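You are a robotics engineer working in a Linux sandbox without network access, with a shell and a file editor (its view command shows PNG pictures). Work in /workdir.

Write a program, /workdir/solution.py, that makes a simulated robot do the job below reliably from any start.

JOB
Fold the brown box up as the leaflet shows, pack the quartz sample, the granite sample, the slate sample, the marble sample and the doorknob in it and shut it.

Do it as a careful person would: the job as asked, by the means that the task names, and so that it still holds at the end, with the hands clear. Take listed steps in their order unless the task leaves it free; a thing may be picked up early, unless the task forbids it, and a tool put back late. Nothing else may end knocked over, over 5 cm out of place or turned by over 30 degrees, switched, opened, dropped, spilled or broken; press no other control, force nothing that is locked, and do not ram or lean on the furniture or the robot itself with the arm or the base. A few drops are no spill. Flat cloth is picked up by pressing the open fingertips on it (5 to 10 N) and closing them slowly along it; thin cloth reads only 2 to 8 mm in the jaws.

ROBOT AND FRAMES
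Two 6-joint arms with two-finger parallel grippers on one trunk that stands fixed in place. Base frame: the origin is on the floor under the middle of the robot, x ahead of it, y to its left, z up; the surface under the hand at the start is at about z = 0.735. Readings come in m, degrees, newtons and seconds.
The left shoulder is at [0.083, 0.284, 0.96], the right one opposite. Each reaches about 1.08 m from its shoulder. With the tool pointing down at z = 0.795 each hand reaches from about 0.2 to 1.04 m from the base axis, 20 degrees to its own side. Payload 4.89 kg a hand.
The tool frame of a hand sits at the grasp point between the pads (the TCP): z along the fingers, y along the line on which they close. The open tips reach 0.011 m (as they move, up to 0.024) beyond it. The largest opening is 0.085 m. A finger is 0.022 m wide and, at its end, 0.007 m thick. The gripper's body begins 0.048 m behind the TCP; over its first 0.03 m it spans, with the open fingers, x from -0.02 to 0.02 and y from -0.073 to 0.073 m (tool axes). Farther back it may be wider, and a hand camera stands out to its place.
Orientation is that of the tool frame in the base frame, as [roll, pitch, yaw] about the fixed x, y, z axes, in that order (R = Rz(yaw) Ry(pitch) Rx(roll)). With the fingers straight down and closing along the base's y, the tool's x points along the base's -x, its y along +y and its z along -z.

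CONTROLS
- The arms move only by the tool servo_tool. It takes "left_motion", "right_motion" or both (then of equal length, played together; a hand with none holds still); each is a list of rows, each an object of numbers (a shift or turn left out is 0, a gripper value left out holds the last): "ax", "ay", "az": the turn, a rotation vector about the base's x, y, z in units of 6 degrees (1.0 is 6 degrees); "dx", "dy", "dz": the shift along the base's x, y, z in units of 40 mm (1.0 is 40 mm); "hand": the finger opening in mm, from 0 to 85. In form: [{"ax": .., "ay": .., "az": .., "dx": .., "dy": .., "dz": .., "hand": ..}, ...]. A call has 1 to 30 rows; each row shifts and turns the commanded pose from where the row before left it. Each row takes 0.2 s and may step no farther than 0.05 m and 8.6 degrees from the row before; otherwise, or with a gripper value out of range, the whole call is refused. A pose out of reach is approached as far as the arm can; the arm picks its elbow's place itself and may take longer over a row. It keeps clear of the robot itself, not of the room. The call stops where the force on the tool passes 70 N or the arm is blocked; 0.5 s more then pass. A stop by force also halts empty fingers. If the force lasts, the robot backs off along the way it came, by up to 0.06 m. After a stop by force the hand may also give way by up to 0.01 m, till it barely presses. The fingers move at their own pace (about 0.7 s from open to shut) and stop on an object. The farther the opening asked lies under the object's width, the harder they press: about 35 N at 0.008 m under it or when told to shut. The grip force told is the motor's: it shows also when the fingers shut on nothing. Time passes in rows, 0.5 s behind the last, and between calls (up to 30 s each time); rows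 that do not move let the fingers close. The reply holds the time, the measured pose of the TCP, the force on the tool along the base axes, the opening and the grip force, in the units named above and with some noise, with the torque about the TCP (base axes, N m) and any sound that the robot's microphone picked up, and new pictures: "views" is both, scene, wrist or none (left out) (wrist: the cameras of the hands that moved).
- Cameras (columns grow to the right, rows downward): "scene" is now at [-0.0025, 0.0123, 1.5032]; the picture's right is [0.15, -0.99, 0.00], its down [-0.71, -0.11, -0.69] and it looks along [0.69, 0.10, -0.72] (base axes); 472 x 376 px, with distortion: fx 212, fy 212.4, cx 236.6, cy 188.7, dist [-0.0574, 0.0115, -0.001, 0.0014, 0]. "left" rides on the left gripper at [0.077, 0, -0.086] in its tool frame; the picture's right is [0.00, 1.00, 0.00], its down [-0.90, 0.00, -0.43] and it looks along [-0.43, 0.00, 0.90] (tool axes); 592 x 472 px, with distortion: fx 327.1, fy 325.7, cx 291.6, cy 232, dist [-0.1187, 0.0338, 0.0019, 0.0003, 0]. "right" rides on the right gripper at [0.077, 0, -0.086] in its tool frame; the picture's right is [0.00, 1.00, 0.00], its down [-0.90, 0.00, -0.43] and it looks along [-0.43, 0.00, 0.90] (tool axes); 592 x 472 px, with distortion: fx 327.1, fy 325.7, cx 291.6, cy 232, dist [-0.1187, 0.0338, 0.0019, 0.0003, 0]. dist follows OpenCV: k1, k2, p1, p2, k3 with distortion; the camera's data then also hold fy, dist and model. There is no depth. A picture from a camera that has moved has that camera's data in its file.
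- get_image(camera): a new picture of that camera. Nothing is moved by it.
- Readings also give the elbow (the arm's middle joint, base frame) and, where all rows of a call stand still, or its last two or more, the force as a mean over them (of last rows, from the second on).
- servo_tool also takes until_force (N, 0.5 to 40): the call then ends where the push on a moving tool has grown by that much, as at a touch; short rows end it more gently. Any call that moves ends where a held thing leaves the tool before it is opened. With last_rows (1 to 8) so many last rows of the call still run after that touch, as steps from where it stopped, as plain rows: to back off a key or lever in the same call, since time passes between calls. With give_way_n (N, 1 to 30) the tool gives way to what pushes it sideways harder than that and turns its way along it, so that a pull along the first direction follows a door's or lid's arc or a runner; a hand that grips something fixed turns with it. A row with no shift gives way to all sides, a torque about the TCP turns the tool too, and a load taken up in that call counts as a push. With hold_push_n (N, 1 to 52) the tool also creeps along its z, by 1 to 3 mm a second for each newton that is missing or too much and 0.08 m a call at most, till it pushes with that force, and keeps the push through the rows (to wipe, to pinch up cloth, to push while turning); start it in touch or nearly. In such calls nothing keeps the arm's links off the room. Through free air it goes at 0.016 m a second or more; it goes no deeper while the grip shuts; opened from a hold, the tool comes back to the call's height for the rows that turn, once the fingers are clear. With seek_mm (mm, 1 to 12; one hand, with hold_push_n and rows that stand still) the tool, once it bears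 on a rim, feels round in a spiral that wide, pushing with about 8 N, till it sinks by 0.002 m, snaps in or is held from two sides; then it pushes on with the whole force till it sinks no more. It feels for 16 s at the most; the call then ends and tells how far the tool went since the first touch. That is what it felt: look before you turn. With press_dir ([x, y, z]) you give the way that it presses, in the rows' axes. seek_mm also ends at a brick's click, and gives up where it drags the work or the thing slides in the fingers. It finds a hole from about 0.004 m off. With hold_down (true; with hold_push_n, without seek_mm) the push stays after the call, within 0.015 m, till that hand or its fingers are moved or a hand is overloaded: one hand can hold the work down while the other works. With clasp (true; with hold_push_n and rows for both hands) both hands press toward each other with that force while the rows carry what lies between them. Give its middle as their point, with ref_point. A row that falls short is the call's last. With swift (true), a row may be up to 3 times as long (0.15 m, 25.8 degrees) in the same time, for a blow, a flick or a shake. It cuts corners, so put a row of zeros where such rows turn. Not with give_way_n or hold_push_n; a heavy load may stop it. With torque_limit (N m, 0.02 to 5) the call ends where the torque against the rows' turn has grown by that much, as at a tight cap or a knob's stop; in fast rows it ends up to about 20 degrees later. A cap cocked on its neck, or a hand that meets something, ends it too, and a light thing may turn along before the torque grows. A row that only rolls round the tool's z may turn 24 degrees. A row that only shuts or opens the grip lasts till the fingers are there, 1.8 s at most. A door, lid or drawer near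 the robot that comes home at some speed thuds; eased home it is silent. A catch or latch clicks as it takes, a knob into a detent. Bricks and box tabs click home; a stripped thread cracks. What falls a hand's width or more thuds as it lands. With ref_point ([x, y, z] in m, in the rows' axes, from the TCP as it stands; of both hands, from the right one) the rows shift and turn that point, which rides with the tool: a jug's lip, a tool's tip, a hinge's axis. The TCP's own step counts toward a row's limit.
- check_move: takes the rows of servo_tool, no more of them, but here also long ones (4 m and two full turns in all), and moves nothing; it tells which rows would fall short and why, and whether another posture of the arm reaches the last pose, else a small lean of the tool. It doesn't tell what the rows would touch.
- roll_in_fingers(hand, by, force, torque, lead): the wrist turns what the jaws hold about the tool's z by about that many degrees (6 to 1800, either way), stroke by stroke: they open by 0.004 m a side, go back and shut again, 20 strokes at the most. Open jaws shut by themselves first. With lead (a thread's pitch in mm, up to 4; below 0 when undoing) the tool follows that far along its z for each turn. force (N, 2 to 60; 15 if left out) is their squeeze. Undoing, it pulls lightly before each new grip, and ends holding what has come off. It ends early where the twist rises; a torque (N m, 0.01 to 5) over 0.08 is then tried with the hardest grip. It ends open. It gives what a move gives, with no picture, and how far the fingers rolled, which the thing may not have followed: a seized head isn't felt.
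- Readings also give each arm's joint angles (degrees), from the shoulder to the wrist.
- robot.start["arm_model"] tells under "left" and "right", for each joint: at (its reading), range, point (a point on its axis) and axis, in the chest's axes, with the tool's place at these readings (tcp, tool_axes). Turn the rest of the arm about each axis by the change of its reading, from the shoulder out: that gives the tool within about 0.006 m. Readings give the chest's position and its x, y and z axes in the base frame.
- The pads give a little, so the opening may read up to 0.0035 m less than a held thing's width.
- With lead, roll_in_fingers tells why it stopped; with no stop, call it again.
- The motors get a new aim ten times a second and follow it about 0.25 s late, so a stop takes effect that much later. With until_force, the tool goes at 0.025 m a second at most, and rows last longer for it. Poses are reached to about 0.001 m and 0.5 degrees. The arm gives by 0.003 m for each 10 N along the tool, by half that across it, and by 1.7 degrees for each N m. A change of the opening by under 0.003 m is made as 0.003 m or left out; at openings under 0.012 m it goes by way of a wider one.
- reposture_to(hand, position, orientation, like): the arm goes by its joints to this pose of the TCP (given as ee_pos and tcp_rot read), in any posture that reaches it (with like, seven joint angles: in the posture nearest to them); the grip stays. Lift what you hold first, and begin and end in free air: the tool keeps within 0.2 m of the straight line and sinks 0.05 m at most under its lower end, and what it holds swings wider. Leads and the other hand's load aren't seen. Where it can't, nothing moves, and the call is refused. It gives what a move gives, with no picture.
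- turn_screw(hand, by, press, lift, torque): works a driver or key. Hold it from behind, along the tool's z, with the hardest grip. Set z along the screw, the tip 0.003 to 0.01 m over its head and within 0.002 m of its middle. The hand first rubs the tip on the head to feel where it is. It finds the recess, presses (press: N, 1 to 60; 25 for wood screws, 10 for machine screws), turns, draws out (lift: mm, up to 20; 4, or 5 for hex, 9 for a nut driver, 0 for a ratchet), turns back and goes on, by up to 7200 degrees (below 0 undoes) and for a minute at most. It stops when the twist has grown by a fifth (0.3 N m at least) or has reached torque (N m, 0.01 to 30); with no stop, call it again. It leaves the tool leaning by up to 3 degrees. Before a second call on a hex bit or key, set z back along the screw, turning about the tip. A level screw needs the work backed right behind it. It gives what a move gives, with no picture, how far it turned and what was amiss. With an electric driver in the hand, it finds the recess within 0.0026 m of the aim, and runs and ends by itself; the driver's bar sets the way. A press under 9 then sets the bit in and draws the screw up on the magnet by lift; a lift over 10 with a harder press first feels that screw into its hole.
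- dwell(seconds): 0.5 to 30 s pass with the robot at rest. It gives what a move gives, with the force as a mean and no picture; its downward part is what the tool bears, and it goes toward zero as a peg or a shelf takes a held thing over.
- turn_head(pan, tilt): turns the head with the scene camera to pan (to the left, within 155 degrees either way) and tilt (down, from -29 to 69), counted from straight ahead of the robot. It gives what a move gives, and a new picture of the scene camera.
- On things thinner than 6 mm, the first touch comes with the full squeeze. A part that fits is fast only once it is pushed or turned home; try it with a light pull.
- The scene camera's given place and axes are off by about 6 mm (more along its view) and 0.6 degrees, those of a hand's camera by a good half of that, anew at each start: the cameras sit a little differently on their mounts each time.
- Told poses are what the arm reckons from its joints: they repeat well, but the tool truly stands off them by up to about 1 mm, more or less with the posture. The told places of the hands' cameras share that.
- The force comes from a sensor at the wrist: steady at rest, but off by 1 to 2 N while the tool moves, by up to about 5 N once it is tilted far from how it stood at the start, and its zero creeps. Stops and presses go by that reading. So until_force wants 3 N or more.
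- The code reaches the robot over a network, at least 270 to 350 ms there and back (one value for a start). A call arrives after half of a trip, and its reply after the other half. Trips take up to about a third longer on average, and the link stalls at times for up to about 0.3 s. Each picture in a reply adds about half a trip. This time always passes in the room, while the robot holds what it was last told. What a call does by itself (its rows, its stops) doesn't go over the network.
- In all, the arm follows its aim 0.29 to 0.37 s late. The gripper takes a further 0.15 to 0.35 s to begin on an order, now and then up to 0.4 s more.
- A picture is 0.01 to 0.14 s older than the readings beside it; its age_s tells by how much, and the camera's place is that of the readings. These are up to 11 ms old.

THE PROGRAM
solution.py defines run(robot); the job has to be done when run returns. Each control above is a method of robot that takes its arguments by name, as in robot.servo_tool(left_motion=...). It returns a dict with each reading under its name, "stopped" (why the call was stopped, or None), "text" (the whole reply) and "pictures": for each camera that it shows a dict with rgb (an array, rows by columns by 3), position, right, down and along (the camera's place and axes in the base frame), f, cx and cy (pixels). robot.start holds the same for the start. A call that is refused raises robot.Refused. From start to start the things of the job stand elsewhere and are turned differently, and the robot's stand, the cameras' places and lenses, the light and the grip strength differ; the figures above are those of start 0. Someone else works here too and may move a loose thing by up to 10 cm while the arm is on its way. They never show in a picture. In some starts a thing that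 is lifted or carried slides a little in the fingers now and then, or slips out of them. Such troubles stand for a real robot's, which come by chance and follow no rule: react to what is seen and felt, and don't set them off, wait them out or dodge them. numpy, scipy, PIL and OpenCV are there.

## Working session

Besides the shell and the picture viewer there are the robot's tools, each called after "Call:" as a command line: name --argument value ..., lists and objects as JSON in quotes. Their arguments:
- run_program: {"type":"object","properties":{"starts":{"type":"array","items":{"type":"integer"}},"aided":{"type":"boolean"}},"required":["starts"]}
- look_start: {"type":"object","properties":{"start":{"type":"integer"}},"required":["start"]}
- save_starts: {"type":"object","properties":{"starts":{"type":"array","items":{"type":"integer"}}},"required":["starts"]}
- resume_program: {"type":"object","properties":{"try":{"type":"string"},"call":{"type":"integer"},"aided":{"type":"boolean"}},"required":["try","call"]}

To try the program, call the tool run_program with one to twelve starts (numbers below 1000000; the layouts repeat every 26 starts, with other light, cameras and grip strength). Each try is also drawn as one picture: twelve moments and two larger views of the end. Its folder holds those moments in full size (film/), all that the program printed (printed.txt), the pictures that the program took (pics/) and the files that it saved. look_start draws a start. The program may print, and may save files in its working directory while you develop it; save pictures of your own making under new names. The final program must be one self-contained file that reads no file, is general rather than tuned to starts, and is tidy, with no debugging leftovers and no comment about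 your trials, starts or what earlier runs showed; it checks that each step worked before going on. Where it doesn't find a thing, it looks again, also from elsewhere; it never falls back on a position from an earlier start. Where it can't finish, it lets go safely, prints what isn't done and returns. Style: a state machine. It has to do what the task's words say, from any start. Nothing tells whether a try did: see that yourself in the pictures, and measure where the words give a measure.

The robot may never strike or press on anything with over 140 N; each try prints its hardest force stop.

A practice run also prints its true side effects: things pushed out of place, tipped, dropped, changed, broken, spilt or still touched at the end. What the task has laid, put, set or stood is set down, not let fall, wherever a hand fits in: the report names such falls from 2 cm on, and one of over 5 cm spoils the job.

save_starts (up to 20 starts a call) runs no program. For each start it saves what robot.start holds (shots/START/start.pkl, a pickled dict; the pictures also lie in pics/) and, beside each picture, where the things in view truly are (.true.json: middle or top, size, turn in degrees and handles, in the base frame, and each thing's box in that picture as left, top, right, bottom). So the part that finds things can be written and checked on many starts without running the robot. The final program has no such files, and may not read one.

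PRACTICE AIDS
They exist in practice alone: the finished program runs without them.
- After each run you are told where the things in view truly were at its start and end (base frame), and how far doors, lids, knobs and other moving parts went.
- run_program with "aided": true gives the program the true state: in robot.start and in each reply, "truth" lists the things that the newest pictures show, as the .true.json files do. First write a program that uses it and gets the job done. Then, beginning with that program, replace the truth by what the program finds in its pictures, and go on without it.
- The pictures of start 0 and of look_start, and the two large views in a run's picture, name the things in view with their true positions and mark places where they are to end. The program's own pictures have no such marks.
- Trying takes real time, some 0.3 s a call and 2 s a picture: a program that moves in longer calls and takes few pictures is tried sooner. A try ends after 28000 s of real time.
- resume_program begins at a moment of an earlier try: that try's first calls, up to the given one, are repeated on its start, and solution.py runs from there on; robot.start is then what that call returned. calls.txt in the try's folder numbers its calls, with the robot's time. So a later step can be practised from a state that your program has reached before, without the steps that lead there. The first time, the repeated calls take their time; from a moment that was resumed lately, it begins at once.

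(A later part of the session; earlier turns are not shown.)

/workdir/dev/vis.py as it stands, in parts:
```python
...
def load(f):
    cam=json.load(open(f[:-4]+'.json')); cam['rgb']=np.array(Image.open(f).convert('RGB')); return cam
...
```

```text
truly, at the end (base frame, m): brown box middle [0.64, 0.13, 0.736], turned -1.0 degrees; brown box inside top [0.64, 0.132, 0.738], turned -1.0 degrees; slate sample middle [0.607, 0.146, 0.748], turned -91.0 degrees; marble sample middle [0.673, 0.144, 0.748], turned -91.0 degrees; doorknob middle [0.643, 0.184, 0.749], turned 0.0 degrees; brown box wall top middle [0.639, 0.052, 0.785], turned to 78.4 degrees (shut 90.0, open 0.0); brown box lid middle [0.64, 0.137, 0.783], turned to 93.3 degrees (shut 90.0, open 0.0); brown box lid flap middle [0.639, 0.06, 0.763], turned to 86.4 degrees (shut 90.0, open 0.0); brown box inner wall middle [0.639, 0.055, 0.762], turned to 100.6 degrees (shut 90.0, open 0.0); brown box front wall middle [0.639, 0.048, 0.761], turned to 89.5 degrees (shut 90.0, open 0.0); brown box right lid wing middle [0.71, 0.134, 0.765], turned to 96.5 degrees (shut 90.0, open 0.0); brown box right front ear middle [0.687, 0.051, 0.761], turned to 89.6 degrees (shut 90.0, open 0.0); brown box right side middle [0.717, 0.129, 0.761], turned to 89.3 degrees (shut 90.0, open 0.0); brown box left front ear middle [0.592, 0.052, 0.761], turned to 89.6 degrees (shut 90.0, open 0.0); brown box left lid wing middle [0.571, 0.135, 0.765], turned to 98.4 degrees (shut 90.0, open 0.0); brown box left side middle [0.563, 0.131, 0.761], turned to 89.3 degrees (shut 90.0, open 0.0)
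truly, parts that move: brown box left side turns from 90 (shut) to 0 (open) degrees: -0 at the start, -0 to 151.2 on the way, 89.3 at the end; brown box left back ear turns from 90 (shut) to 0 (open) degrees: 0 at the start, -46.5 to 172 on the way, 89.4 at the end; brown box left front ear turns from 90 (shut) to 0 (open) degrees: -0 at the start, -46.6 to 153 on the way, 89.6 at the end; brown box back wall turns from 90 (shut) to 0 (open) degrees: -0 at the start, -0 to 90.5 on the way, 87.5 at the end; brown box front wall turns from 90 (shut) to 0 (open) degrees: -0 at the start, -0 to 91.2 on the way, 89.5 at the end; brown box wall top turns from 90 (shut) to 0 (open) degrees: -0 at the start, -0 to 80.2 on the way, 78.4 at the end; brown box right side turns from 90 (shut) to 0 (open) degrees: -0 at the start, -0 to 154.2 on the way, 89.3 at the end; brown box left lid wing turns from 90 (shut) to 0 (open) degrees: 0 at the start, 0 to 172 on the way, 98.4 at the end
The box is folded, packed and shut.

start 287: the program ran to its end; ended at 699 s after 274 calls; force stops 0; side effects: none; picture: runs/057_start287/film.png
truly, at the start (base frame, m): brown box middle [0.756, 0.144, 0.736], turned 7.0 degrees; quartz sample middle [0.716, -0.202, 0.753], turned -91.0 degrees; brown box inside top [0.756, 0.146, 0.738], turned 7.0 degrees; granite sample middle [0.716, -0.134, 0.753], turned -91.0 degrees; slate sample middle [0.802, -0.203, 0.753], turned -91.0 degrees; marble sample middle [0.802, -0.135, 0.753], turned -91.0 degrees; doorknob middle [0.878, -0.17, 0.754], turned -91.0 degrees; brown box left side middle [0.656, 0.132, 0.736], turned to -0.0 degrees (shut 90.0, open 0.0); brown box left front ear middle [0.669, 0.026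, 0.736], turned to -0.0 degrees (shut 90.0, open 0.0); brown box left back ear middle [0.644, 0.237, 0.736], turned to 0.0 degrees (shut 90.0, open 0.0); brown box front wall middle [0.769, 0.039, 0.736], turned to -0.0 degrees (shut 90.0, open 0.0); brown box back wall middle [0.743, 0.249, 0.736], turned to -0.0 degrees (shut 90.0, open 0.0); brown box wall top middle [0.772, 0.012, 0.736], turned to -0.0 degrees (shut 90.0, open 0.0); brown box left lid wing middle [0.641, 0.341, 0.736], turned to 0.0 degrees (shut 90.0, open 0.0); brown box inner wall middle [0.775, -0.015, 0.736], turned to 0.0 degrees (shut 90.0, open 0.0); brown box lid middle [0.731, 0.349, 0.736], turned to 0.0 degrees (shut 90.0, open 0.0)
truly, at the end (base frame, m): brown box middle [0.692, 0.017, 0.736], turned -2.0 degrees; brown box inside top [0.692, 0.019, 0.738], turned -2.0 degrees; slate sample middle [0.66, 0.033, 0.748], turned -93.0 degrees; marble sample middle [0.726, 0.03, 0.748], turned -93.0 degrees; doorknob middle [0.695, 0.071, 0.749], turned -2.0 degrees; brown box lid middle [0.692, 0.024, 0.783], turned to 93.4 degrees (shut 90.0, open 0.0); brown box wall top middle [0.689, -0.062, 0.785], turned to 83.8 degrees (shut 90.0, open 0.0); brown box lid flap middle [0.689, -0.053, 0.763], turned to 86.3 degrees (shut 90.0, open 0.0); brown box inner wall middle [0.689, -0.058, 0.762], turned to 95.3 degrees (shut 90.0, open 0.0); brown box right lid wing middle [0.761, 0.019, 0.765], turned to 98.0 degrees (shut 90.0, open 0.0); brown box front wall middle [0.689, -0.065, 0.761], turned to 89.4 degrees (shut 90.0, open 0.0); brown box right side middle [0.768, 0.014, 0.761], turned to 90.4 degrees (shut 90.0, open 0.0); brown box left lid wing middle [0.623, 0.024, 0.765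], turned to 98.6 degrees (shut 90.0, open 0.0); brown box left side middle [0.615, 0.02, 0.761], turned to 90.0 degrees (shut 90.0, open 0.0); brown box back wall middle [0.695, 0.099, 0.761], turned to 87.5 degrees (shut 90.0, open 0.0); brown box right back ear middle [0.744, 0.093, 0.76], turned to 89.4 degrees (shut 90.0, open 0.0)
truly, parts that move: brown box left side turns from 90 (shut) to 0 (open) degrees: -0 at the start, -0 to 152.2 on the way, 90 at the end; brown box left front ear turns from 90 (shut) to 0 (open) degrees: -0 at the start, -50.2 to 154.5 on the way, 89.6 at the end; brown box left back ear turns from 90 (shut) to 0 (open) degrees: 0 at the start, -50.2 to 172 on the way, 89.4 at the end; brown box front wall turns from 90 (shut) to 0 (open) degrees: -0 at the start, -0 to 90.9 on the way, 89.4 at the end; brown box back wall turns from 90 (shut) to 0 (open) degrees: -0 at the start, -0.2 to 90.6 on the way, 87.5 at the end; brown box wall top turns from 90 (shut) to 0 (open) degrees: -0 at the start, -0 to 97.6 on the way, 83.8 at the end; brown box left lid wing turns from 90 (shut) to 0 (open) degrees: 0 at the start, 0 to 172 on the way, 98.6 at the end; brown box inner wall turns from 90 (shut) to 0 (open) degrees: 0 at the start, 0 to 108.5 on the way, 95.3 at the end
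The box is folded, packed and shut.

start 288: the program ran to its end; ended at 776 s after 344 calls; force stops 0; side effects: none; picture: runs/057_start288/film.png
truly, at the start (base frame, m): brown box middle [0.729, 0.227, 0.736], turned 24.0 degrees; quartz sample middle [0.72, -0.091, 0.753], turned -90.0 degrees; brown box inside top [0.728, 0.228, 0.738], turned 24.0 degrees; granite sample middle [0.72, -0.023, 0.753], turned -90.0 degrees; slate sample middle [0.806, -0.091, 0.753], turned -90.0 degrees; marble sample middle [0.806, -0.023, 0.753], turned -90.0 degrees; doorknob middle [0.882, -0.057, 0.754], turned -90.0 degrees; brown box left back ear middle [0.594, 0.282, 0.736], turned to 0.0 degrees (shut 90.0, open 0.0); brown box back wall middle [0.686, 0.324, 0.736], turned to -0.0 degrees (shut 90.0, open 0.0); brown box left side middle [0.637, 0.186, 0.736], turned to 0.0 degrees (shut 90.0, open 0.0); brown box left lid wing middle [0.561, 0.381, 0.736], turned to 0.0 degrees (shut 90.0, open 0.0); brown box lid middle [0.645, 0.415, 0.736], turned to -0.0 degrees (shut 90.0, open 0.0); brown box right back ear middle [0.778, 0.364, 0.736], turned to 0.0 degrees (shut 90.0, open 0.0); brown box left front ear middle [0.681, 0.088, 0.736], turned to -0.0 degrees (shut 90.0, open 0.0); brown box right side middle [0.821, 0.268, 0.736], turned to -0.0 degrees (shut 90.0, open 0.0); brown box front wall middle [0.772, 0.13, 0.736], turned to -0.0 degrees (shut 90.0, open 0.0)
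truly, at the end (base frame, m): brown box middle [0.691, 0.132, 0.736], turned 0.0 degrees; brown box inside top [0.691, 0.134, 0.738], turned 0.0 degrees; slate sample middle [0.657, 0.147, 0.748], turned -90.0 degrees; marble sample middle [0.724, 0.147, 0.748], turned -90.0 degrees; doorknob middle [0.691, 0.185, 0.749], turned 0.0 degrees; brown box wall top middle [0.691, 0.053, 0.785], turned to 84.8 degrees (shut 90.0, open 0.0); brown box lid middle [0.691, 0.139, 0.783], turned to 93.5 degrees (shut 90.0, open 0.0); brown box lid flap middle [0.691, 0.062, 0.762], turned to 86.2 degrees (shut 90.0, open 0.0); brown box inner wall middle [0.691, 0.057, 0.761], turned to 94.3 degrees (shut 90.0, open 0.0); brown box front wall middle [0.691, 0.05, 0.761], turned to 89.4 degrees (shut 90.0, open 0.0); brown box right lid wing middle [0.761, 0.136, 0.765], turned to 95.5 degrees (shut 90.0, open 0.0); brown box right side middle [0.768, 0.132, 0.761], turned to 89.9 degrees (shut 90.0, open 0.0); brown box left lid wing middle [0.622, 0.137, 0.765], turned to 98.2 degrees (shut 90.0, open 0.0); brown box left side middle [0.615, 0.132, 0.761], turned to 90.0 degrees (shut 90.0, open 0.0); brown box right back ear middle [0.741, 0.21, 0.761], turned to 89.4 degrees (shut 90.0, open 0.0); brown box back wall middle [0.692, 0.215, 0.761], turned to 87.5 degrees (shut 90.0, open 0.0)
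truly, parts that move: brown box left back ear turns from 90 (shut) to 0 (open) degrees: 0 at the start, -61.2 to 172 on the way, 89.4 at the end; brown box back wall turns from 90 (shut) to 0 (open) degrees: -0 at the start, -0 to 90.6 on the way, 87.5 at the end; brown box left side turns from 90 (shut) to 0 (open) degrees: 0 at the start, 0 to 155.4 on the way, 90 at the end; brown box left lid wing turns from 90 (shut) to 0 (open) degrees: 0 at the start, 0 to 172 on the way, 98.2 at the end; brown box lid turns from 90 (shut) to 0 (open) degrees: -0 at the start, -1 to 93.5 on the way, 93.5 at the end; brown box right back ear turns from 90 (shut) to 0 (open) degrees: 0 at the start, -58.5 to 172 on the way, 89.4 at the end; brown box left front ear turns from 90 (shut) to 0 (open) degrees: -0 at the start, -61.2 to 154.2 on the way, 89.6 at the end; brown box right side turns from 90 (shut) to 0 (open) degrees: -0 at the start, -0 to 154.6 on the way, 89.9 at the end
The box is folded, packed and shut.

start 289: the program ran to its end; ended at 702 s after 270 calls; force stops 0; side effects: none; picture: runs/057_start289/film.png
truly, at the start (base frame, m): brown box middle [0.744, 0.085, 0.736], turned -2.0 degrees; quartz sample middle [0.689, -0.25, 0.753], turned -90.0 degrees; brown box inside top [0.744, 0.087, 0.738], turned -2.0 degrees; granite sample middle [0.69, -0.182, 0.753], turned -90.0 degrees; slate sample middle [0.775, -0.25, 0.753], turned -90.0 degrees; marble sample middle [0.776, -0.182, 0.753], turned -90.0 degrees; doorknob middle [0.851, -0.216, 0.754], turned -90.0 degrees; brown box left back ear middle [0.646, 0.193, 0.736], turned to 0.0 degrees (shut 90.0, open 0.0); brown box left lid wing middle [0.66, 0.297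, 0.736], turned to 0.0 degrees (shut 90.0, open 0.0); brown box left side middle [0.643, 0.088, 0.736], turned to -0.0 degrees (shut 90.0, open 0.0); brown box back wall middle [0.747, 0.191, 0.736], turned to -0.0 degrees (shut 90.0, open 0.0); brown box lid middle [0.75, 0.291, 0.736], turned to 0.0 degrees (shut 90.0, open 0.0); brown box lid flap middle [0.753, 0.387, 0.736], turned to 0.0 degrees (shut 90.0, open 0.0); brown box right back ear middle [0.847, 0.187, 0.736], turned to 0.0 degrees (shut 90.0, open 0.0); brown box left front ear middle [0.64, -0.019, 0.736], turned to -0.0 degrees (shut 90.0, open 0.0); brown box right lid wing middle [0.841, 0.291, 0.736], turned to 0.0 degrees (shut 90.0, open 0.0)
truly, at the end (base frame, m): brown box middle [0.691, -0.028, 0.736], turned -2.0 degrees; brown box inside top [0.691, -0.026, 0.738], turned -2.0 degrees; slate sample middle [0.658, -0.011, 0.748], turned -92.0 degrees; marble sample middle [0.725, -0.014, 0.748], turned -92.0 degrees; doorknob middle [0.692, 0.026, 0.749], turned -1.0 degrees; brown box lid middle [0.692, -0.021, 0.783], turned to 93.3 degrees (shut 90.0, open 0.0); brown box wall top middle [0.689, -0.106, 0.785], turned to 83.8 degrees (shut 90.0, open 0.0); brown box lid flap middle [0.689, -0.098, 0.763], turned to 86.4 degrees (shut 90.0, open 0.0); brown box inner wall middle [0.689, -0.102, 0.762], turned to 95.3 degrees (shut 90.0, open 0.0); brown box right lid wing middle [0.762, -0.025, 0.765], turned to 96.2 degrees (shut 90.0, open 0.0); brown box front wall middle [0.689, -0.11, 0.761], turned to 89.4 degrees (shut 90.0, open 0.0); brown box right side middle [0.768, -0.03, 0.761], turned to 90.5 degrees (shut 90.0, open 0.0); brown box left front ear middle [0.642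, -0.105, 0.761], turned to 89.6 degrees (shut 90.0, open 0.0); brown box left lid wing middle [0.622, -0.022, 0.765], turned to 98.6 degrees (shut 90.0, open 0.0); brown box left side middle [0.615, -0.026, 0.761], turned to 89.4 degrees (shut 90.0, open 0.0); brown box back wall middle [0.694, 0.055, 0.761], turned to 87.5 degrees (shut 90.0, open 0.0)
truly, parts that move: brown box left back ear turns from 90 (shut) to 0 (open) degrees: 0 at the start, -56.8 to 172 on the way, 89.4 at the end; brown box left lid wing turns from 90 (shut) to 0 (open) degrees: 0 at the start, 0 to 172 on the way, 98.6 at the end; brown box left side turns from 90 (shut) to 0 (open) degrees: -0 at the start, -0 to 154.1 on the way, 89.4 at the end; brown box back wall turns from 90 (shut) to 0 (open) degrees: -0 at the start, -0.3 to 90.6 on the way, 87.5 at the end; brown box lid turns from 90 (shut) to 0 (open) degrees: 0 at the start, -1 to 93.3 on the way, 93.3 at the end; brown box lid flap turns from 90 (shut) to 0 (open) degrees: 0 at the start, 0 to 125.6 on the way, 86.4 at the end; brown box right back ear turns from 90 (shut) to 0 (open) degrees: 0 at the start, -65.5 to 172 on the way, 89.4 at the end; brown box left front ear turns from 90 (shut) to 0 (open) degrees: -0 at the start, -56.8 to 155.3 on the way, 89.6 at the end
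The box is folded, packed and shut.

start 290: the program ran to its end; ended at 715 s after 294 calls; force stops 0; side effects: none; picture: runs/057_start290/film.png
truly, at the start (base frame, m): brown box middle [0.68, 0.141, 0.736], turned -2.0 degrees; quartz sample middle [0.654, -0.195, 0.753], turned -88.0 degrees; brown box inside top [0.68, 0.143, 0.738], turned -2.0 degrees; granite sample middle [0.651, -0.128, 0.753], turned -88.0 degrees; slate sample middle [0.74, -0.192, 0.753], turned -88.0 degrees; marble sample middle [0.737, -0.124, 0.753], turned -88.0 degrees; doorknob middle [0.814, -0.155, 0.754], turned -88.0 degrees; brown box back wall middle [0.684, 0.247, 0.736], turned to -0.0 degrees (shut 90.0, open 0.0); brown box right side middle [0.78, 0.137, 0.736], turned to -0.0 degrees (shut 90.0, open 0.0); brown box left side middle [0.579, 0.146, 0.736], turned to -0.0 degrees (shut 90.0, open 0.0); brown box right back ear middle [0.785, 0.242, 0.736], turned to 0.0 degrees (shut 90.0, open 0.0); brown box left back ear middle [0.584, 0.251, 0.736], turned to 0.0 degrees (shut 90.0, open 0.0); brown box front wall middle [0.675, 0.036, 0.736], turned to -0.0 degrees (shut 90.0, open 0.0); brown box lid middle [0.688, 0.347, 0.736], turned to 0.0 degrees (shut 90.0, open 0.0); brown box wall top middle [0.674, 0.008, 0.736], turned to -0.0 degrees (shut 90.0, open 0.0); brown box right front ear middle [0.775, 0.03, 0.736], turned to -0.0 degrees (shut 90.0, open 0.0)
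truly, at the end (base frame, m): brown box middle [0.641, 0.034, 0.736], turned 0.0 degrees; slate sample middle [0.608, 0.048, 0.748], turned -90.0 degrees; marble sample middle [0.674, 0.049, 0.748], turned -90.0 degrees; doorknob middle [0.641, 0.087, 0.749], turned 6.0 degrees; brown box lid middle [0.641, 0.041, 0.788], turned to 90.3 degrees (shut 90.0, open 0.0); brown box wall top middle [0.641, -0.045, 0.785], turned to 80.4 degrees (shut 90.0, open 0.0); brown box lid flap middle [0.641, -0.037, 0.772], turned to 88.9 degrees (shut 90.0, open 0.0); brown box inner wall middle [0.641, -0.041, 0.762], turned to 98.6 degrees (shut 90.0, open 0.0); brown box right lid wing middle [0.712, 0.037, 0.77], turned to 94.0 degrees (shut 90.0, open 0.0); brown box front wall middle [0.641, -0.048, 0.761], turned to 89.5 degrees (shut 90.0, open 0.0); brown box right front ear middle [0.688, -0.045, 0.761], turned to 89.6 degrees (shut 90.0, open 0.0); brown box right side middle [0.718, 0.034, 0.761], turned to 89.2 degrees (shut 90.0, open 0.0); brown box left lid wing middle [0.572, 0.037, 0.77], turned to 98.5 degrees (shut 90.0, open 0.0); brown box left front ear middle [0.593, -0.045, 0.761], turned to 89.6 degrees (shut 90.0, open 0.0); brown box left side middle [0.564, 0.034, 0.761], turned to 89.3 degrees (shut 90.0, open 0.0); brown box right back ear middle [0.691, 0.112, 0.761], turned to 89.4 degrees (shut 90.0, open 0.0)
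truly, parts that move: brown box back wall turns from 90 (shut) to 0 (open) degrees: -0 at the start, -0.2 to 90.5 on the way, 90.3 at the end; brown box right side turns from 90 (shut) to 0 (open) degrees: -0 at the start, -0 to 151.9 on the way, 89.2 at the end; brown box left side turns from 90 (shut) to 0 (open) degrees: -0 at the start, -0 to 153.8 on the way, 89.3 at the end; brown box right back ear turns from 90 (shut) to 0 (open) degrees: 0 at the start, -48.8 to 170.9 on the way, 89.4 at the end; brown box left back ear turns from 90 (shut) to 0 (open) degrees: 0 at the start, -55.9 to 172 on the way, 89.4 at the end; brown box front wall turns from 90 (shut) to 0 (open) degrees: -0 at the start, -0 to 91 on the way, 89.5 at the end; brown box lid turns from 90 (shut) to 0 (open) degrees: 0 at the start, -1 to 90.7 on the way, 90.3 at the end; brown box wall top turns from 90 (shut) to 0 (open) degrees: -0 at the start, -0 to 83.5 on the way, 80.4 at the end
The thing has slipped out of the fingers.
The box is folded, packed and shut.

start 291: the program ran to its end; ended at 877 s after 360 calls; force stops 0; side effects: none; picture: runs/057_start291/film.png
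truly, at the start (base frame, m): brown box middle [0.794, 0.19, 0.738], turned -8.0 degrees; quartz sample middle [0.72, -0.141, 0.753], turned -90.0 degrees; brown box inside top [0.794, 0.192, 0.74], turned -8.0 degrees; granite sample middle [0.72, -0.073, 0.753], turned -90.0 degrees; slate sample middle [0.806, -0.141, 0.753], turned -90.0 degrees; marble sample middle [0.806, -0.073, 0.753], turned -90.0 degrees; doorknob middle [0.882, -0.107, 0.754], turned -90.0 degrees; brown box left side middle [0.694, 0.205, 0.737], turned to 0.1 degrees (shut 90.0, open 0.0); brown box left front ear middle [0.679, 0.099, 0.737], turned to 0.1 degrees (shut 90.0, open 0.0); blue swatch board middle [0.8, -0.107, 0.739], turned -90.0 degrees; brown box left back ear middle [0.71, 0.309, 0.737], turned to -0.0 degrees (shut 90.0, open 0.0); brown box front wall middle [0.779, 0.086, 0.738], turned to -0.1 degrees (shut 90.0, open 0.0); brown box wall top middle [0.775, 0.059, 0.738], turned to -0.0 degrees (shut 90.0, open 0.0); brown box inner wall middle [0.771, 0.032, 0.738], turned to -0.0 degrees (shut 90.0, open 0.0)
truly, at the end (base frame, m): brown box middle [0.69, 0.073, 0.736], turned -1.0 degrees; brown box inside top [0.69, 0.075, 0.738], turned -1.0 degrees; slate sample middle [0.657, 0.088, 0.748], turned -91.0 degrees; marble sample middle [0.724, 0.087, 0.748], turned -91.0 degrees; doorknob middle [0.691, 0.127, 0.749], turned 3.0 degrees; brown box wall top middle [0.689, -0.006, 0.785], turned to 82.1 degrees (shut 90.0, open 0.0); brown box lid middle [0.69, 0.079, 0.784], turned to 92.4 degrees (shut 90.0, open 0.0); brown box lid flap middle [0.689, 0.002, 0.763], turned to 87.5 degrees (shut 90.0, open 0.0); brown box inner wall middle [0.689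, -0.002, 0.762], turned to 96.9 degrees (shut 90.0, open 0.0); brown box front wall middle [0.689, -0.009, 0.761], turned to 89.5 degrees (shut 90.0, open 0.0); brown box right lid wing middle [0.761, 0.075, 0.765], turned to 94.4 degrees (shut 90.0, open 0.0); brown box right front ear middle [0.736, -0.006, 0.761], turned to 89.6 degrees (shut 90.0, open 0.0); brown box right side middle [0.767, 0.072, 0.761], turned to 89.3 degrees (shut 90.0, open 0.0); brown box left front ear middle [0.641, -0.005, 0.761], turned to 89.6 degrees (shut 90.0, open 0.0); brown box left lid wing middle [0.621, 0.078, 0.765], turned to 98.9 degrees (shut 90.0, open 0.0); brown box left side middle [0.613, 0.074, 0.761], turned to 89.3 degrees (shut 90.0, open 0.0)
truly, parts that move: brown box left side turns from 90 (shut) to 0 (open) degrees: 0.1 at the start, 0.1 to 150.5 on the way, 89.3 at the end; brown box left front ear turns from 90 (shut) to 0 (open) degrees: 0.1 at the start, -44.1 to 152.9 on the way, 89.6 at the end; brown box left back ear turns from 90 (shut) to 0 (open) degrees: -0 at the start, -44 to 172 on the way, 89.5 at the end; brown box front wall turns from 90 (shut) to 0 (open) degrees: -0.1 at the start, -0.1 to 91.1 on the way, 89.5 at the end; brown box wall top turns from 90 (shut) to 0 (open) degrees: -0 at the start, -0 to 90.4 on the way, 82.1 at the end; brown box inner wall turns from 90 (shut) to 0 (open) degrees: -0 at the start, -0 to 109 on the way, 96.9 at the end; brown box right front ear turns from 90 (shut) to 0 (open) degrees: -0 at the start, -56.2 to 154.1 on the way, 89.6 at the end; brown box back wall turns from 90 (shut) to 0 (open) degrees: -0.2 at the start, -0.4 to 90.5 on the way, 88.4 at the end
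The box is folded, packed and shut.

start 292: the program ran to its end; ended at 846 s after 365 calls; force stops 0; side effects: none; picture: runs/057_start292/film.png
truly, at the start (base frame, m): brown box middle [0.751, 0.173, 0.738], turned -10.0 degrees; quartz sample middle [0.665, -0.141, 0.753], turned -92.0 degrees; brown box inside top [0.752, 0.174, 0.739], turned -10.0 degrees; granite sample middle [0.668, -0.073, 0.753], turned -92.0 degrees; slate sample middle [0.751, -0.145, 0.753], turned -92.0 degrees; marble sample middle [0.754, -0.077, 0.753], turned -92.0 degrees; doorknob middle [0.829, -0.114, 0.754], turned -92.0 degrees; brown box left side middle [0.652, 0.19, 0.737], turned to 0.1 degrees (shut 90.0, open 0.0); brown box left front ear middle [0.634, 0.084, 0.737], turned to 0.1 degrees (shut 90.0, open 0.0); brown box left back ear middle [0.67, 0.293, 0.737], turned to -0.0 degrees (shut 90.0, open 0.0); brown box front wall middle [0.733, 0.068, 0.737], turned to -0.0 degrees (shut 90.0, open 0.0); brown box back wall middle [0.769, 0.277, 0.738], turned to -0.1 degrees (shut 90.0, open 0.0); brown box wall top middle [0.729, 0.041, 0.737], turned to -0.0 degrees (shut 90.0, open 0.0); brown box left lid wing middle [0.698, 0.394, 0.737], turned to -0.0 degrees (shut 90.0, open 0.0); brown box inner wall middle [0.724, 0.015, 0.737], turned to -0.0 degrees (shut 90.0, open 0.0); blue swatch board middle [0.747, -0.111, 0.739], turned -92.0 degrees
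truly, at the end (base frame, m): brown box middle [0.641, 0.074, 0.736], turned -2.0 degrees; brown box inside top [0.641, 0.075, 0.738], turned -2.0 degrees; slate sample middle [0.608, 0.089, 0.748], turned -92.0 degrees; marble sample middle [0.674, 0.087, 0.748], turned -92.0 degrees; doorknob middle [0.643, 0.127, 0.749], turned -3.0 degrees; brown box wall top middle [0.639, -0.005, 0.785], turned to 84.4 degrees (shut 90.0, open 0.0); brown box lid middle [0.641, 0.081, 0.783], turned to 93.4 degrees (shut 90.0, open 0.0); brown box lid flap middle [0.639, 0.003, 0.763], turned to 86.3 degrees (shut 90.0, open 0.0); brown box inner wall middle [0.639, -0.001, 0.761], turned to 94.8 degrees (shut 90.0, open 0.0); brown box front wall middle [0.639, -0.008, 0.761], turned to 89.4 degrees (shut 90.0, open 0.0); brown box right lid wing middle [0.711, 0.076, 0.765], turned to 97.5 degrees (shut 90.0, open 0.0); brown box right side middle [0.718, 0.072, 0.761], turned to 89.4 degrees (shut 90.0, open 0.0); brown box left lid wing middle [0.572, 0.08, 0.765], turned to 98.8 degrees (shut 90.0, open 0.0); brown box left side middle [0.565, 0.076, 0.761], turned to 90.1 degrees (shut 90.0, open 0.0); brown box right back ear middle [0.693, 0.151, 0.761], turned to 89.4 degrees (shut 90.0, open 0.0); brown box back wall middle [0.643, 0.156, 0.761], turned to 87.5 degrees (shut 90.0, open 0.0)
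truly, parts that move: brown box left side turns from 90 (shut) to 0 (open) degrees: 0.1 at the start, 0.1 to 153.2 on the way, 90.1 at the end; brown box left front ear turns from 90 (shut) to 0 (open) degrees: 0.1 at the start, -53.9 to 153.4 on the way, 89.6 at the end; brown box left back ear turns from 90 (shut) to 0 (open) degrees: -0 at the start, -53.9 to 172 on the way, 89.4 at the end; brown box front wall turns from 90 (shut) to 0 (open) degrees: -0 at the start, -0 to 90.9 on the way, 89.4 at the end; brown box back wall turns from 90 (shut) to 0 (open) degrees: -0.1 at the start, -0.1 to 90.6 on the way, 87.5 at the end; brown box wall top turns from 90 (shut) to 0 (open) degrees: -0 at the start, -0 to 98.1 on the way, 84.4 at the end; brown box left lid wing turns from 90 (shut) to 0 (open) degrees: -0 at the start, -0 to 172 on the way, 98.8 at the end; brown box inner wall turns from 90 (shut) to 0 (open) degrees: -0 at the start, -0 to 108.4 on the way, 94.8 at the end
The box is folded, packed and shut.

start 293: the program ran to its end; ended at 712 s after 351 calls; force stops 0; side effects: none; picture: runs/057_start293/film.png
truly, at the start (base frame, m): brown box middle [0.711, 0.074, 0.736], turned 6.0 degrees; quartz sample middle [0.72, -0.241, 0.753], turned -90.0 degrees; brown box inside top [0.711, 0.076, 0.738], turned 6.0 degrees; granite sample middle [0.72, -0.173, 0.753], turned -90.0 degrees; slate sample middle [0.806, -0.241, 0.753], turned -90.0 degrees; marble sample middle [0.806, -0.173, 0.753], turned -90.0 degrees; doorknob middle [0.882, -0.207, 0.754], turned -90.0 degrees; brown box left back ear middle [0.599, 0.167, 0.736], turned to 0.0 degrees (shut 90.0, open 0.0); brown box left side middle [0.611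, 0.062, 0.736], turned to -0.0 degrees (shut 90.0, open 0.0); blue swatch board middle [0.8, -0.207, 0.739], turned -90.0 degrees; brown box left lid wing middle [0.597, 0.272, 0.736], turned to 0.0 degrees (shut 90.0, open 0.0); brown box back wall middle [0.699, 0.179, 0.736], turned to -0.0 degrees (shut 90.0, open 0.0); brown box left front ear middle [0.623, -0.044, 0.736], turned to -0.0 degrees (shut 90.0, open 0.0); brown box lid middle [0.688, 0.279, 0.736], turned to 0.0 degrees (shut 90.0, open 0.0); brown box front wall middle [0.723, -0.031, 0.736], turned to -0.0 degrees (shut 90.0, open 0.0); brown box wall top middle [0.726, -0.058, 0.736], turned to -0.0 degrees (shut 90.0, open 0.0)
truly, at the end (base frame, m): brown box middle [0.692, -0.017, 0.736], turned -1.0 degrees; brown box inside top [0.692, -0.016, 0.738], turned -1.0 degrees; slate sample middle [0.659, 0.0, 0.748], turned -92.0 degrees; marble sample middle [0.725, -0.003, 0.748], turned -92.0 degrees; doorknob middle [0.693, 0.039, 0.749], turned 0.0 degrees; brown box lid middle [0.692, -0.012, 0.784], turned to 91.6 degrees (shut 90.0, open 0.0); brown box wall top middle [0.69, -0.096, 0.785], turned to 78.7 degrees (shut 90.0, open 0.0); brown box lid flap middle [0.691, -0.088, 0.763], turned to 88.4 degrees (shut 90.0, open 0.0); brown box inner wall middle [0.691, -0.092, 0.762], turned to 100.3 degrees (shut 90.0, open 0.0); brown box right lid wing middle [0.762, -0.016, 0.765], turned to 97.3 degrees (shut 90.0, open 0.0); brown box front wall middle [0.69, -0.099, 0.761], turned to 89.5 degrees (shut 90.0, open 0.0); brown box right front ear middle [0.738, -0.097, 0.761], turned to 89.6 degrees (shut 90.0, open 0.0); brown box right side middle [0.769, -0.019, 0.761], turned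 to 89.2 degrees (shut 90.0, open 0.0); brown box left front ear middle [0.643, -0.095, 0.761], turned to 89.6 degrees (shut 90.0, open 0.0); brown box left lid wing middle [0.623, -0.013, 0.765], turned to 98.3 degrees (shut 90.0, open 0.0); brown box left side middle [0.615, -0.016, 0.761], turned to 89.2 degrees (shut 90.0, open 0.0)
truly, parts that move: brown box left back ear turns from 90 (shut) to 0 (open) degrees: 0 at the start, -50.7 to 172 on the way, 89.5 at the end; brown box left side turns from 90 (shut) to 0 (open) degrees: -0 at the start, -0 to 152.4 on the way, 89.2 at the end; brown box left lid wing turns from 90 (shut) to 0 (open) degrees: 0 at the start, 0 to 172 on the way, 98.3 at the end; brown box back wall turns from 90 (shut) to 0 (open) degrees: -0 at the start, -0.5 to 90.5 on the way, 89 at the end; brown box left front ear turns from 90 (shut) to 0 (open) degrees: -0 at the start, -50.8 to 155.1 on the way, 89.6 at the end; brown box lid turns from 90 (shut) to 0 (open) degrees: 0 at the start, -1 to 91.6 on the way, 91.6 at the end; brown box front wall turns from 90 (shut) to 0 (open) degrees: -0 at the start, -0 to 91.2 on the way, 89.5 at the end; brown box wall top turns from 90 (shut) to 0 (open) degrees: -0 at the start, -0 to 80.5 on the way, 78.7 at the end
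The box is folded, packed and shut.

start 294: the program ran to its end; ended at 715 s after 303 calls; force stops 0; side effects: none; picture: runs/057_start294/film.png
truly, at the start (base frame, m): brown box middle [0.785, 0.161, 0.736], turned -3.0 degrees; quartz sample middle [0.72, -0.141, 0.753], turned -90.0 degrees; brown box inside top [0.785, 0.162, 0.738], turned -3.0 degrees; granite sample middle [0.72, -0.073, 0.753], turned -90.0 degrees; slate sample middle [0.806, -0.141, 0.753], turned -90.0 degrees; marble sample middle [0.806, -0.073, 0.753], turned -90.0 degrees; doorknob middle [0.882, -0.107, 0.754], turned -90.0 degrees; brown box left back ear middle [0.689, 0.27, 0.736], turned to 0.0 degrees (shut 90.0, open 0.0); brown box back wall middle [0.79, 0.266, 0.736], turned to -0.0 degrees (shut 90.0, open 0.0); brown box left lid wing middle [0.704, 0.374, 0.736], turned to 0.0 degrees (shut 90.0, open 0.0); brown box left side middle [0.684, 0.165, 0.736], turned to -0.0 degrees (shut 90.0, open 0.0); brown box lid middle [0.794, 0.367, 0.736], turned to 0.0 degrees (shut 90.0, open 0.0); brown box right back ear middle [0.89, 0.261, 0.736], turned to 0.0 degrees (shut 90.0, open 0.0); brown box right lid wing middle [0.885, 0.366, 0.736], turned to 0.0 degrees (shut 90.0, open 0.0); brown box left front ear middle [0.68, 0.058, 0.736], turned to -0.0 degrees (shut 90.0, open 0.0); brown box lid flap middle [0.798, 0.462, 0.736], turned to 0.0 degrees (shut 90.0, open 0.0)
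truly, at the end (base frame, m): brown box middle [0.69, 0.086, 0.736], turned 0.0 degrees; brown box inside top [0.69, 0.088, 0.738], turned 0.0 degrees; slate sample middle [0.655, 0.102, 0.748], turned -89.0 degrees; marble sample middle [0.722, 0.103, 0.748], turned -90.0 degrees; doorknob middle [0.689, 0.141, 0.749], turned 0.0 degrees; brown box lid middle [0.69, 0.093, 0.783], turned to 93.3 degrees (shut 90.0, open 0.0); brown box wall top middle [0.69, 0.008, 0.785], turned to 84.4 degrees (shut 90.0, open 0.0); brown box lid flap middle [0.69, 0.016, 0.763], turned to 86.4 degrees (shut 90.0, open 0.0); brown box inner wall middle [0.69, 0.012, 0.761], turned to 94.7 degrees (shut 90.0, open 0.0); brown box right lid wing middle [0.759, 0.091, 0.765], turned to 96.8 degrees (shut 90.0, open 0.0); brown box front wall middle [0.69, 0.004, 0.761], turned to 89.4 degrees (shut 90.0, open 0.0); brown box right side middle [0.766, 0.086, 0.761], turned to 90.4 degrees (shut 90.0, open 0.0); brown box left front ear middle [0.642, 0.008, 0.761], turned to 89.6 degrees (shut 90.0, open 0.0); brown box left lid wing middle [0.62, 0.09, 0.765], turned to 98.1 degrees (shut 90.0, open 0.0); brown box left side middle [0.613, 0.086, 0.761], turned to 89.6 degrees (shut 90.0, open 0.0); brown box back wall middle [0.689, 0.169, 0.761], turned to 87.4 degrees (shut 90.0, open 0.0)
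truly, parts that move: brown box left back ear turns from 90 (shut) to 0 (open) degrees: 0 at the start, -53.9 to 172 on the way, 89.4 at the end; brown box back wall turns from 90 (shut) to 0 (open) degrees: -0 at the start, -0.3 to 90.5 on the way, 87.4 at the end; brown box left lid wing turns from 90 (shut) to 0 (open) degrees: 0 at the start, 0 to 172 on the way, 98.1 at the end; brown box left side turns from 90 (shut) to 0 (open) degrees: -0 at the start, -0 to 153.3 on the way, 89.6 at the end; brown box lid turns from 90 (shut) to 0 (open) degrees: 0 at the start, -1 to 93.3 on the way, 93.3 at the end; brown box right back ear turns from 90 (shut) to 0 (open) degrees: 0 at the start, -51.4 to 172 on the way, 89.7 at the end; brown box right lid wing turns from 90 (shut) to 0 (open) degrees: 0 at the start, 0 to 169.8 on the way, 96.8 at the end; brown box left front ear turns from 90 (shut) to 0 (open) degrees: -0 at the start, -54 to 156.9 on the way, 89.6 at the end
The box is folded, packed and shut.

start 295: the program ran to its end; ended at 789 s after 366 calls; force stops 0; side effects: none; picture: runs/057_start295/film.png
truly, at the start (base frame, m): brown box middle [0.772, 0.068, 0.736], turned -6.0 degrees; quartz sample middle [0.705, -0.248, 0.753], turned -86.0 degrees; brown box inside top [0.772, 0.07, 0.738], turned -6.0 degrees; granite sample middle [0.701, -0.181, 0.753], turned -86.0 degrees; slate sample middle [0.791, -0.243, 0.753], turned -86.0 degrees; marble sample middle [0.786, -0.175, 0.753], turned -86.0 degrees; doorknob middle [0.864, -0.204, 0.754], turned -86.0 degrees; blue swatch board middle [0.783, -0.21, 0.739], turned -86.0 degrees; brown box left side middle [0.672, 0.079, 0.736], turned to -0.0 degrees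 (shut 90.0, open 0.0); brown box left back ear middle [0.684, 0.183, 0.736], turned to 0.0 degrees (shut 90.0, open 0.0); brown box left front ear middle [0.66, -0.028, 0.736], turned to -0.0 degrees (shut 90.0, open 0.0); brown box left lid wing middle [0.705, 0.286, 0.736], turned to 0.0 degrees (shut 90.0, open 0.0); brown box back wall middle [0.783, 0.173, 0.736], turned to -0.0 degrees (shut 90.0, open 0.0); brown box inner wall middle [0.755, -0.091, 0.736], turned to 0.0 degrees (shut 90.0, open 0.0); brown box front wall middle [0.761, -0.037, 0.736], turned to -0.0 degrees (shut 90.0, open 0.0); brown box wall top middle [0.758, -0.064, 0.736], turned to -0.0 degrees (shut 90.0, open 0.0)
truly, at the end (base frame, m): brown box middle [0.691, -0.021, 0.736], turned -1.0 degrees; brown box inside top [0.691, -0.019, 0.738], turned -1.0 degrees; slate sample middle [0.656, -0.006, 0.748], turned -90.0 degrees; marble sample middle [0.722, -0.006, 0.748], turned -91.0 degrees; doorknob middle [0.691, 0.033, 0.749], turned 4.0 degrees; brown box wall top middle [0.69, -0.099, 0.785], turned to 79.0 degrees (shut 90.0, open 0.0); brown box lid middle [0.691, -0.015, 0.784], turned to 91.3 degrees (shut 90.0, open 0.0); brown box lid flap middle [0.69, -0.092, 0.764], turned to 88.8 degrees (shut 90.0, open 0.0); brown box inner wall middle [0.69, -0.095, 0.762], turned to 100.0 degrees (shut 90.0, open 0.0); brown box front wall middle [0.69, -0.103, 0.761], turned to 89.5 degrees (shut 90.0, open 0.0); brown box right lid wing middle [0.76, -0.019, 0.765], turned to 97.0 degrees (shut 90.0, open 0.0); brown box right front ear middle [0.738, -0.1, 0.761], turned to 89.6 degrees (shut 90.0, open 0.0); brown box right side middle [0.768, -0.022, 0.761], turned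 to 89.2 degrees (shut 90.0, open 0.0); brown box left front ear middle [0.642, -0.099, 0.761], turned to 89.6 degrees (shut 90.0, open 0.0); brown box left lid wing middle [0.621, -0.017, 0.765], turned to 97.8 degrees (shut 90.0, open 0.0); brown box left side middle [0.614, -0.02, 0.761], turned to 89.2 degrees (shut 90.0, open 0.0)
truly, parts that move: brown box left side turns from 90 (shut) to 0 (open) degrees: -0 at the start, -0 to 154.2 on the way, 89.2 at the end; brown box left back ear turns from 90 (shut) to 0 (open) degrees: 0 at the start, -57.2 to 172 on the way, 89.5 at the end; brown box left front ear turns from 90 (shut) to 0 (open) degrees: -0 at the start, -57.2 to 153.5 on the way, 89.6 at the end; brown box left lid wing turns from 90 (shut) to 0 (open) degrees: 0 at the start, 0 to 171.1 on the way, 97.8 at the end; brown box back wall turns from 90 (shut) to 0 (open) degrees: -0 at the start, -0.1 to 90.5 on the way, 89.3 at the end; brown box inner wall turns from 90 (shut) to 0 (open) degrees: 0 at the start, 0 to 110.1 on the way, 100 at the end; brown box front wall turns from 90 (shut) to 0 (open) degrees: -0 at the start, -0 to 91.1 on the way, 89.5 at the end; brown box wall top turns from 90 (shut) to 0 (open) degrees: -0 at the start, -0 to 80.8 on the way, 79 at the end
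Trouble while trying to fold the wings in: the far wing slips off the fingertip
The box is folded, packed and shut.
```

```bash
cd /workdir; cat dev/last_open.py; python3 dev/last_open.py 057; ls runs/057_start290 runs/057_start290/film; ls runs/057_start290/pics | tail -40; cat runs/057_start290/printed.txt
```

```text
import sys,glob,json,numpy as np,cv2
from PIL import Image
tiles=[]
for d in sorted(glob.glob(f'/workdir/runs/{sys.argv[1]}_*')):
    groups=[]
    for f in sorted(glob.glob(d+'/pics/*.json')):
        p=np.array(json.load(open(f))['position'])
        if not groups or np.linalg.norm(groups[-1][0]-p)>0.0004 : groups.append((p,f))
    if 'shut.' not in open(d+'/printed.txt').read(): continue
    im=np.array(Image.open(groups[-4][1][:-5]+'.png').convert('RGB'))[0:290,120:470].copy()
    im=np.clip(im*(150/np.percentile(im,90)),0,255).astype(np.uint8)
    cv2.putText(im,d.split('start')[1],(4,18),0,0.6,(255,255,0),2); tiles.append(im)
while len(tiles)%4: tiles.append(tiles[0]*0)
Image.fromarray(np.vstack([np.hstack(tiles[i:i+4]) for i in range(0,len(tiles),4)])).save('/workdir/dev/t.png')
runs/057_start290:
calls.txt
film
film.png
pics
printed.txt
solution.py

runs/057_start290/film:
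00_0s.png
01_25s.png
02_59s.png
03_83s.png
04_110s.png
05_166s.png
06_218s.png
07_311s.png
08_388s.png
09_483s.png
10_669s.png
11_715s.png
223_left.json
223_left.png
224_left.json
224_left.png
228_right.json
228_right.png
230_right.json
230_right.png
245_right.json
245_right.png
247_right.json
247_right.png
255_right.json
255_right.png
257_right.json
257_right.png
259_right.json
259_right.png
274_right.json
274_right.png
276_right.json
276_right.png
286_right.json
286_right.png
288_right.json
288_right.png
298_right.json
298_right.png
300_right.json
300_right.png
302_right.json
302_right.png
312_right.json
312_right.png
319_right.json
319_right.png
337_right.json
337_right.png
343_right.json
343_right.png
The thing has slipped out of the fingers.
The box is folded, packed and shut.
```

View /workdir/dev/t.png

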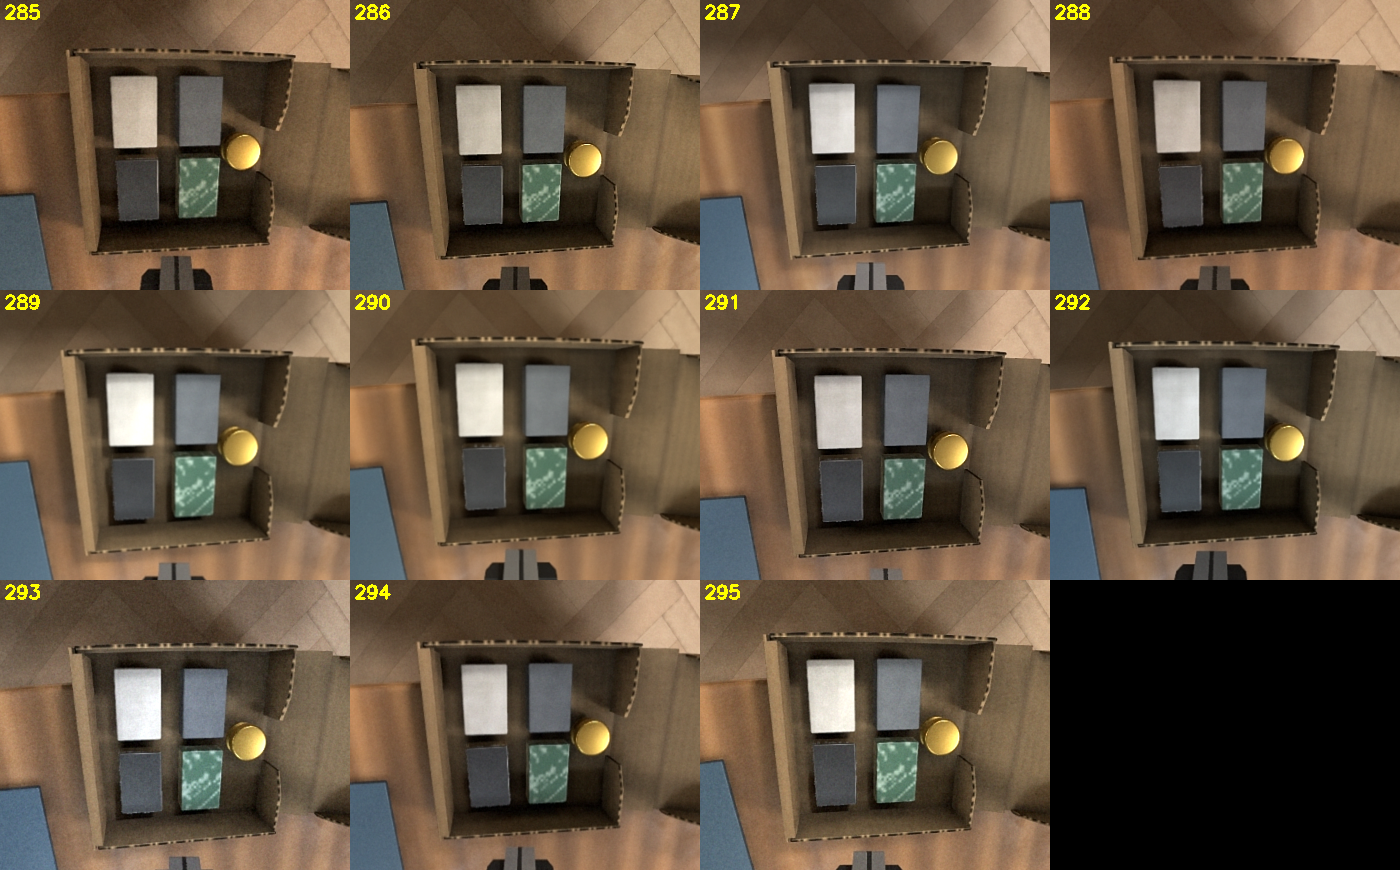

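View /workdir/runs/057_start290/film.png

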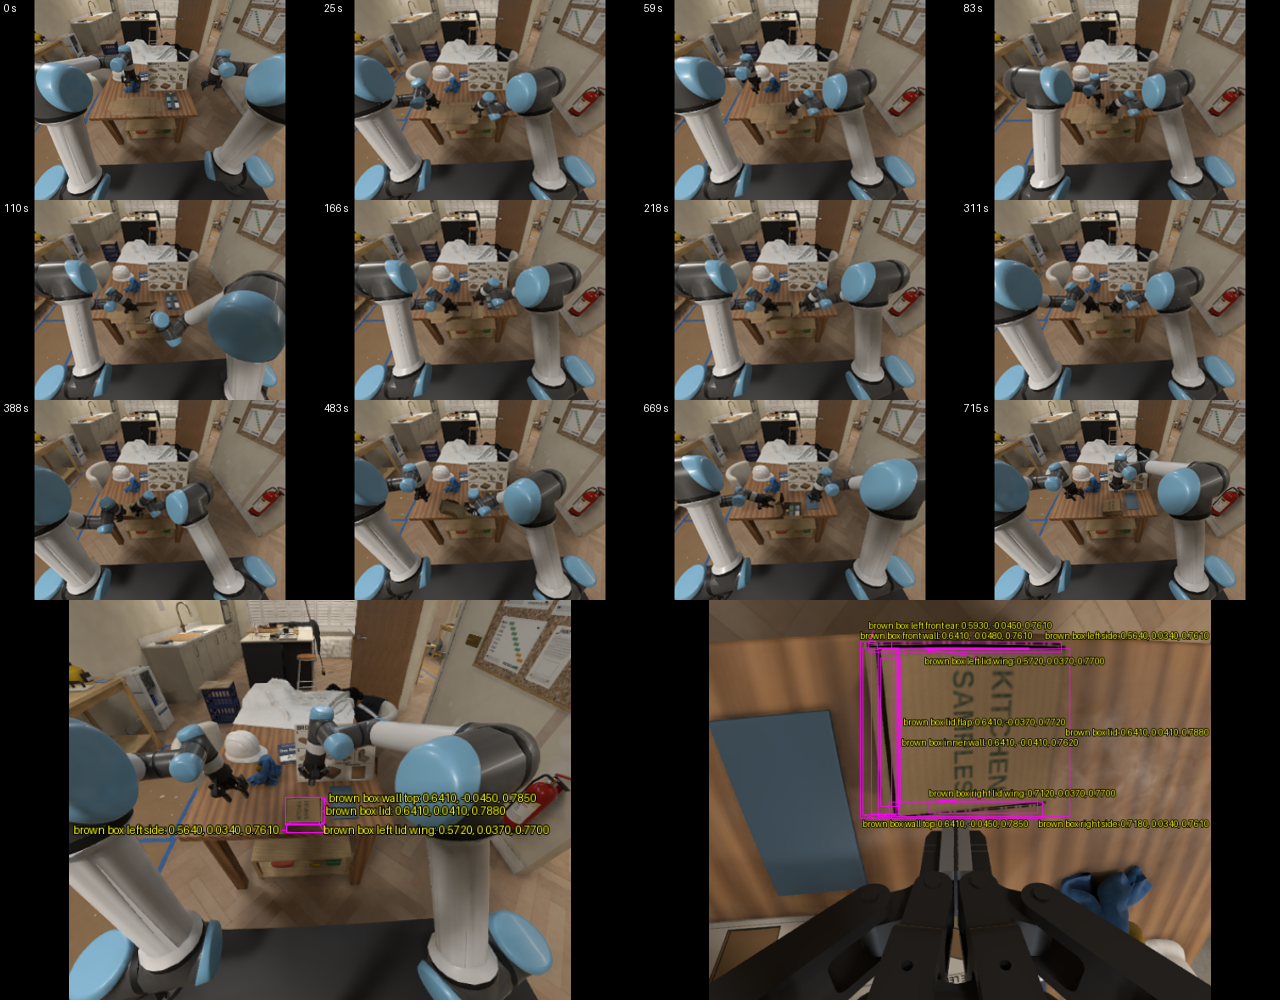

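```bash
cd /workdir; python3 - <<'E'
import glob,json,numpy as np,cv2
from PIL import Image
tiles=[]
for s in (290,294,295):
    d=glob.glob(f'runs/057_start{s}')[0]
    groups=[]
    for f in sorted(glob.glob(d+'/pics/*.json')):
        p=np.array(json.load(open(f))['position'])
        if not groups or np.linalg.norm(groups[-1][0]-p)>0.0004 : groups.append((p,f))
    col=[]
    for g in groups[-2:]:
        im=np.array(Image.open(g[1][:-5]+'.png').convert('RGB'))[20:290,160:450].copy()
        im=np.clip(im*(170/np.percentile(im,90)),0,255).astype(np.uint8)
        im=cv2.resize(im,None,fx=1.8,fy=1.8,interpolation=cv2.INTER_CUBIC)
        cv2.putText(im,f"{s} {g[1].split('/')[-1]}",(4,18),0,0.6,(255,255,0),2); col.append(im)
    tiles.append(np.vstack(col))
Image.fromarray(np.hstack(tiles)).save('dev/t.png')
E
tail -24 runs/057_start290/calls.txt | cut -c1-220; ls runs/057_start290/../ | tail -3
```

```text
271 664.5 s servo_tool
272 664.8 s get_image
273 668.6 s servo_tool
274 672.6 s servo_tool
275 676.5 s servo_tool
276 678.3 s servo_tool
277 680.3 s servo_tool
278 681.8 s servo_tool
279 683.8 s servo_tool
280 685.8 s servo_tool
281 687.7 s servo_tool
282 689.6 s servo_tool
283 692.1 s servo_tool
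284 693.6 s servo_tool
285 695.7 s servo_tool
286 697.6 s servo_tool
287 699.7 s servo_tool
288 701.5 s servo_tool
289 701.8 s get_image
290 708.0 s servo_tool
291 710.6 s servo_tool
292 712.1 s servo_tool
293 714.0 s servo_tool
294 714.3 s get_image
057_start293
057_start294
057_start295
```

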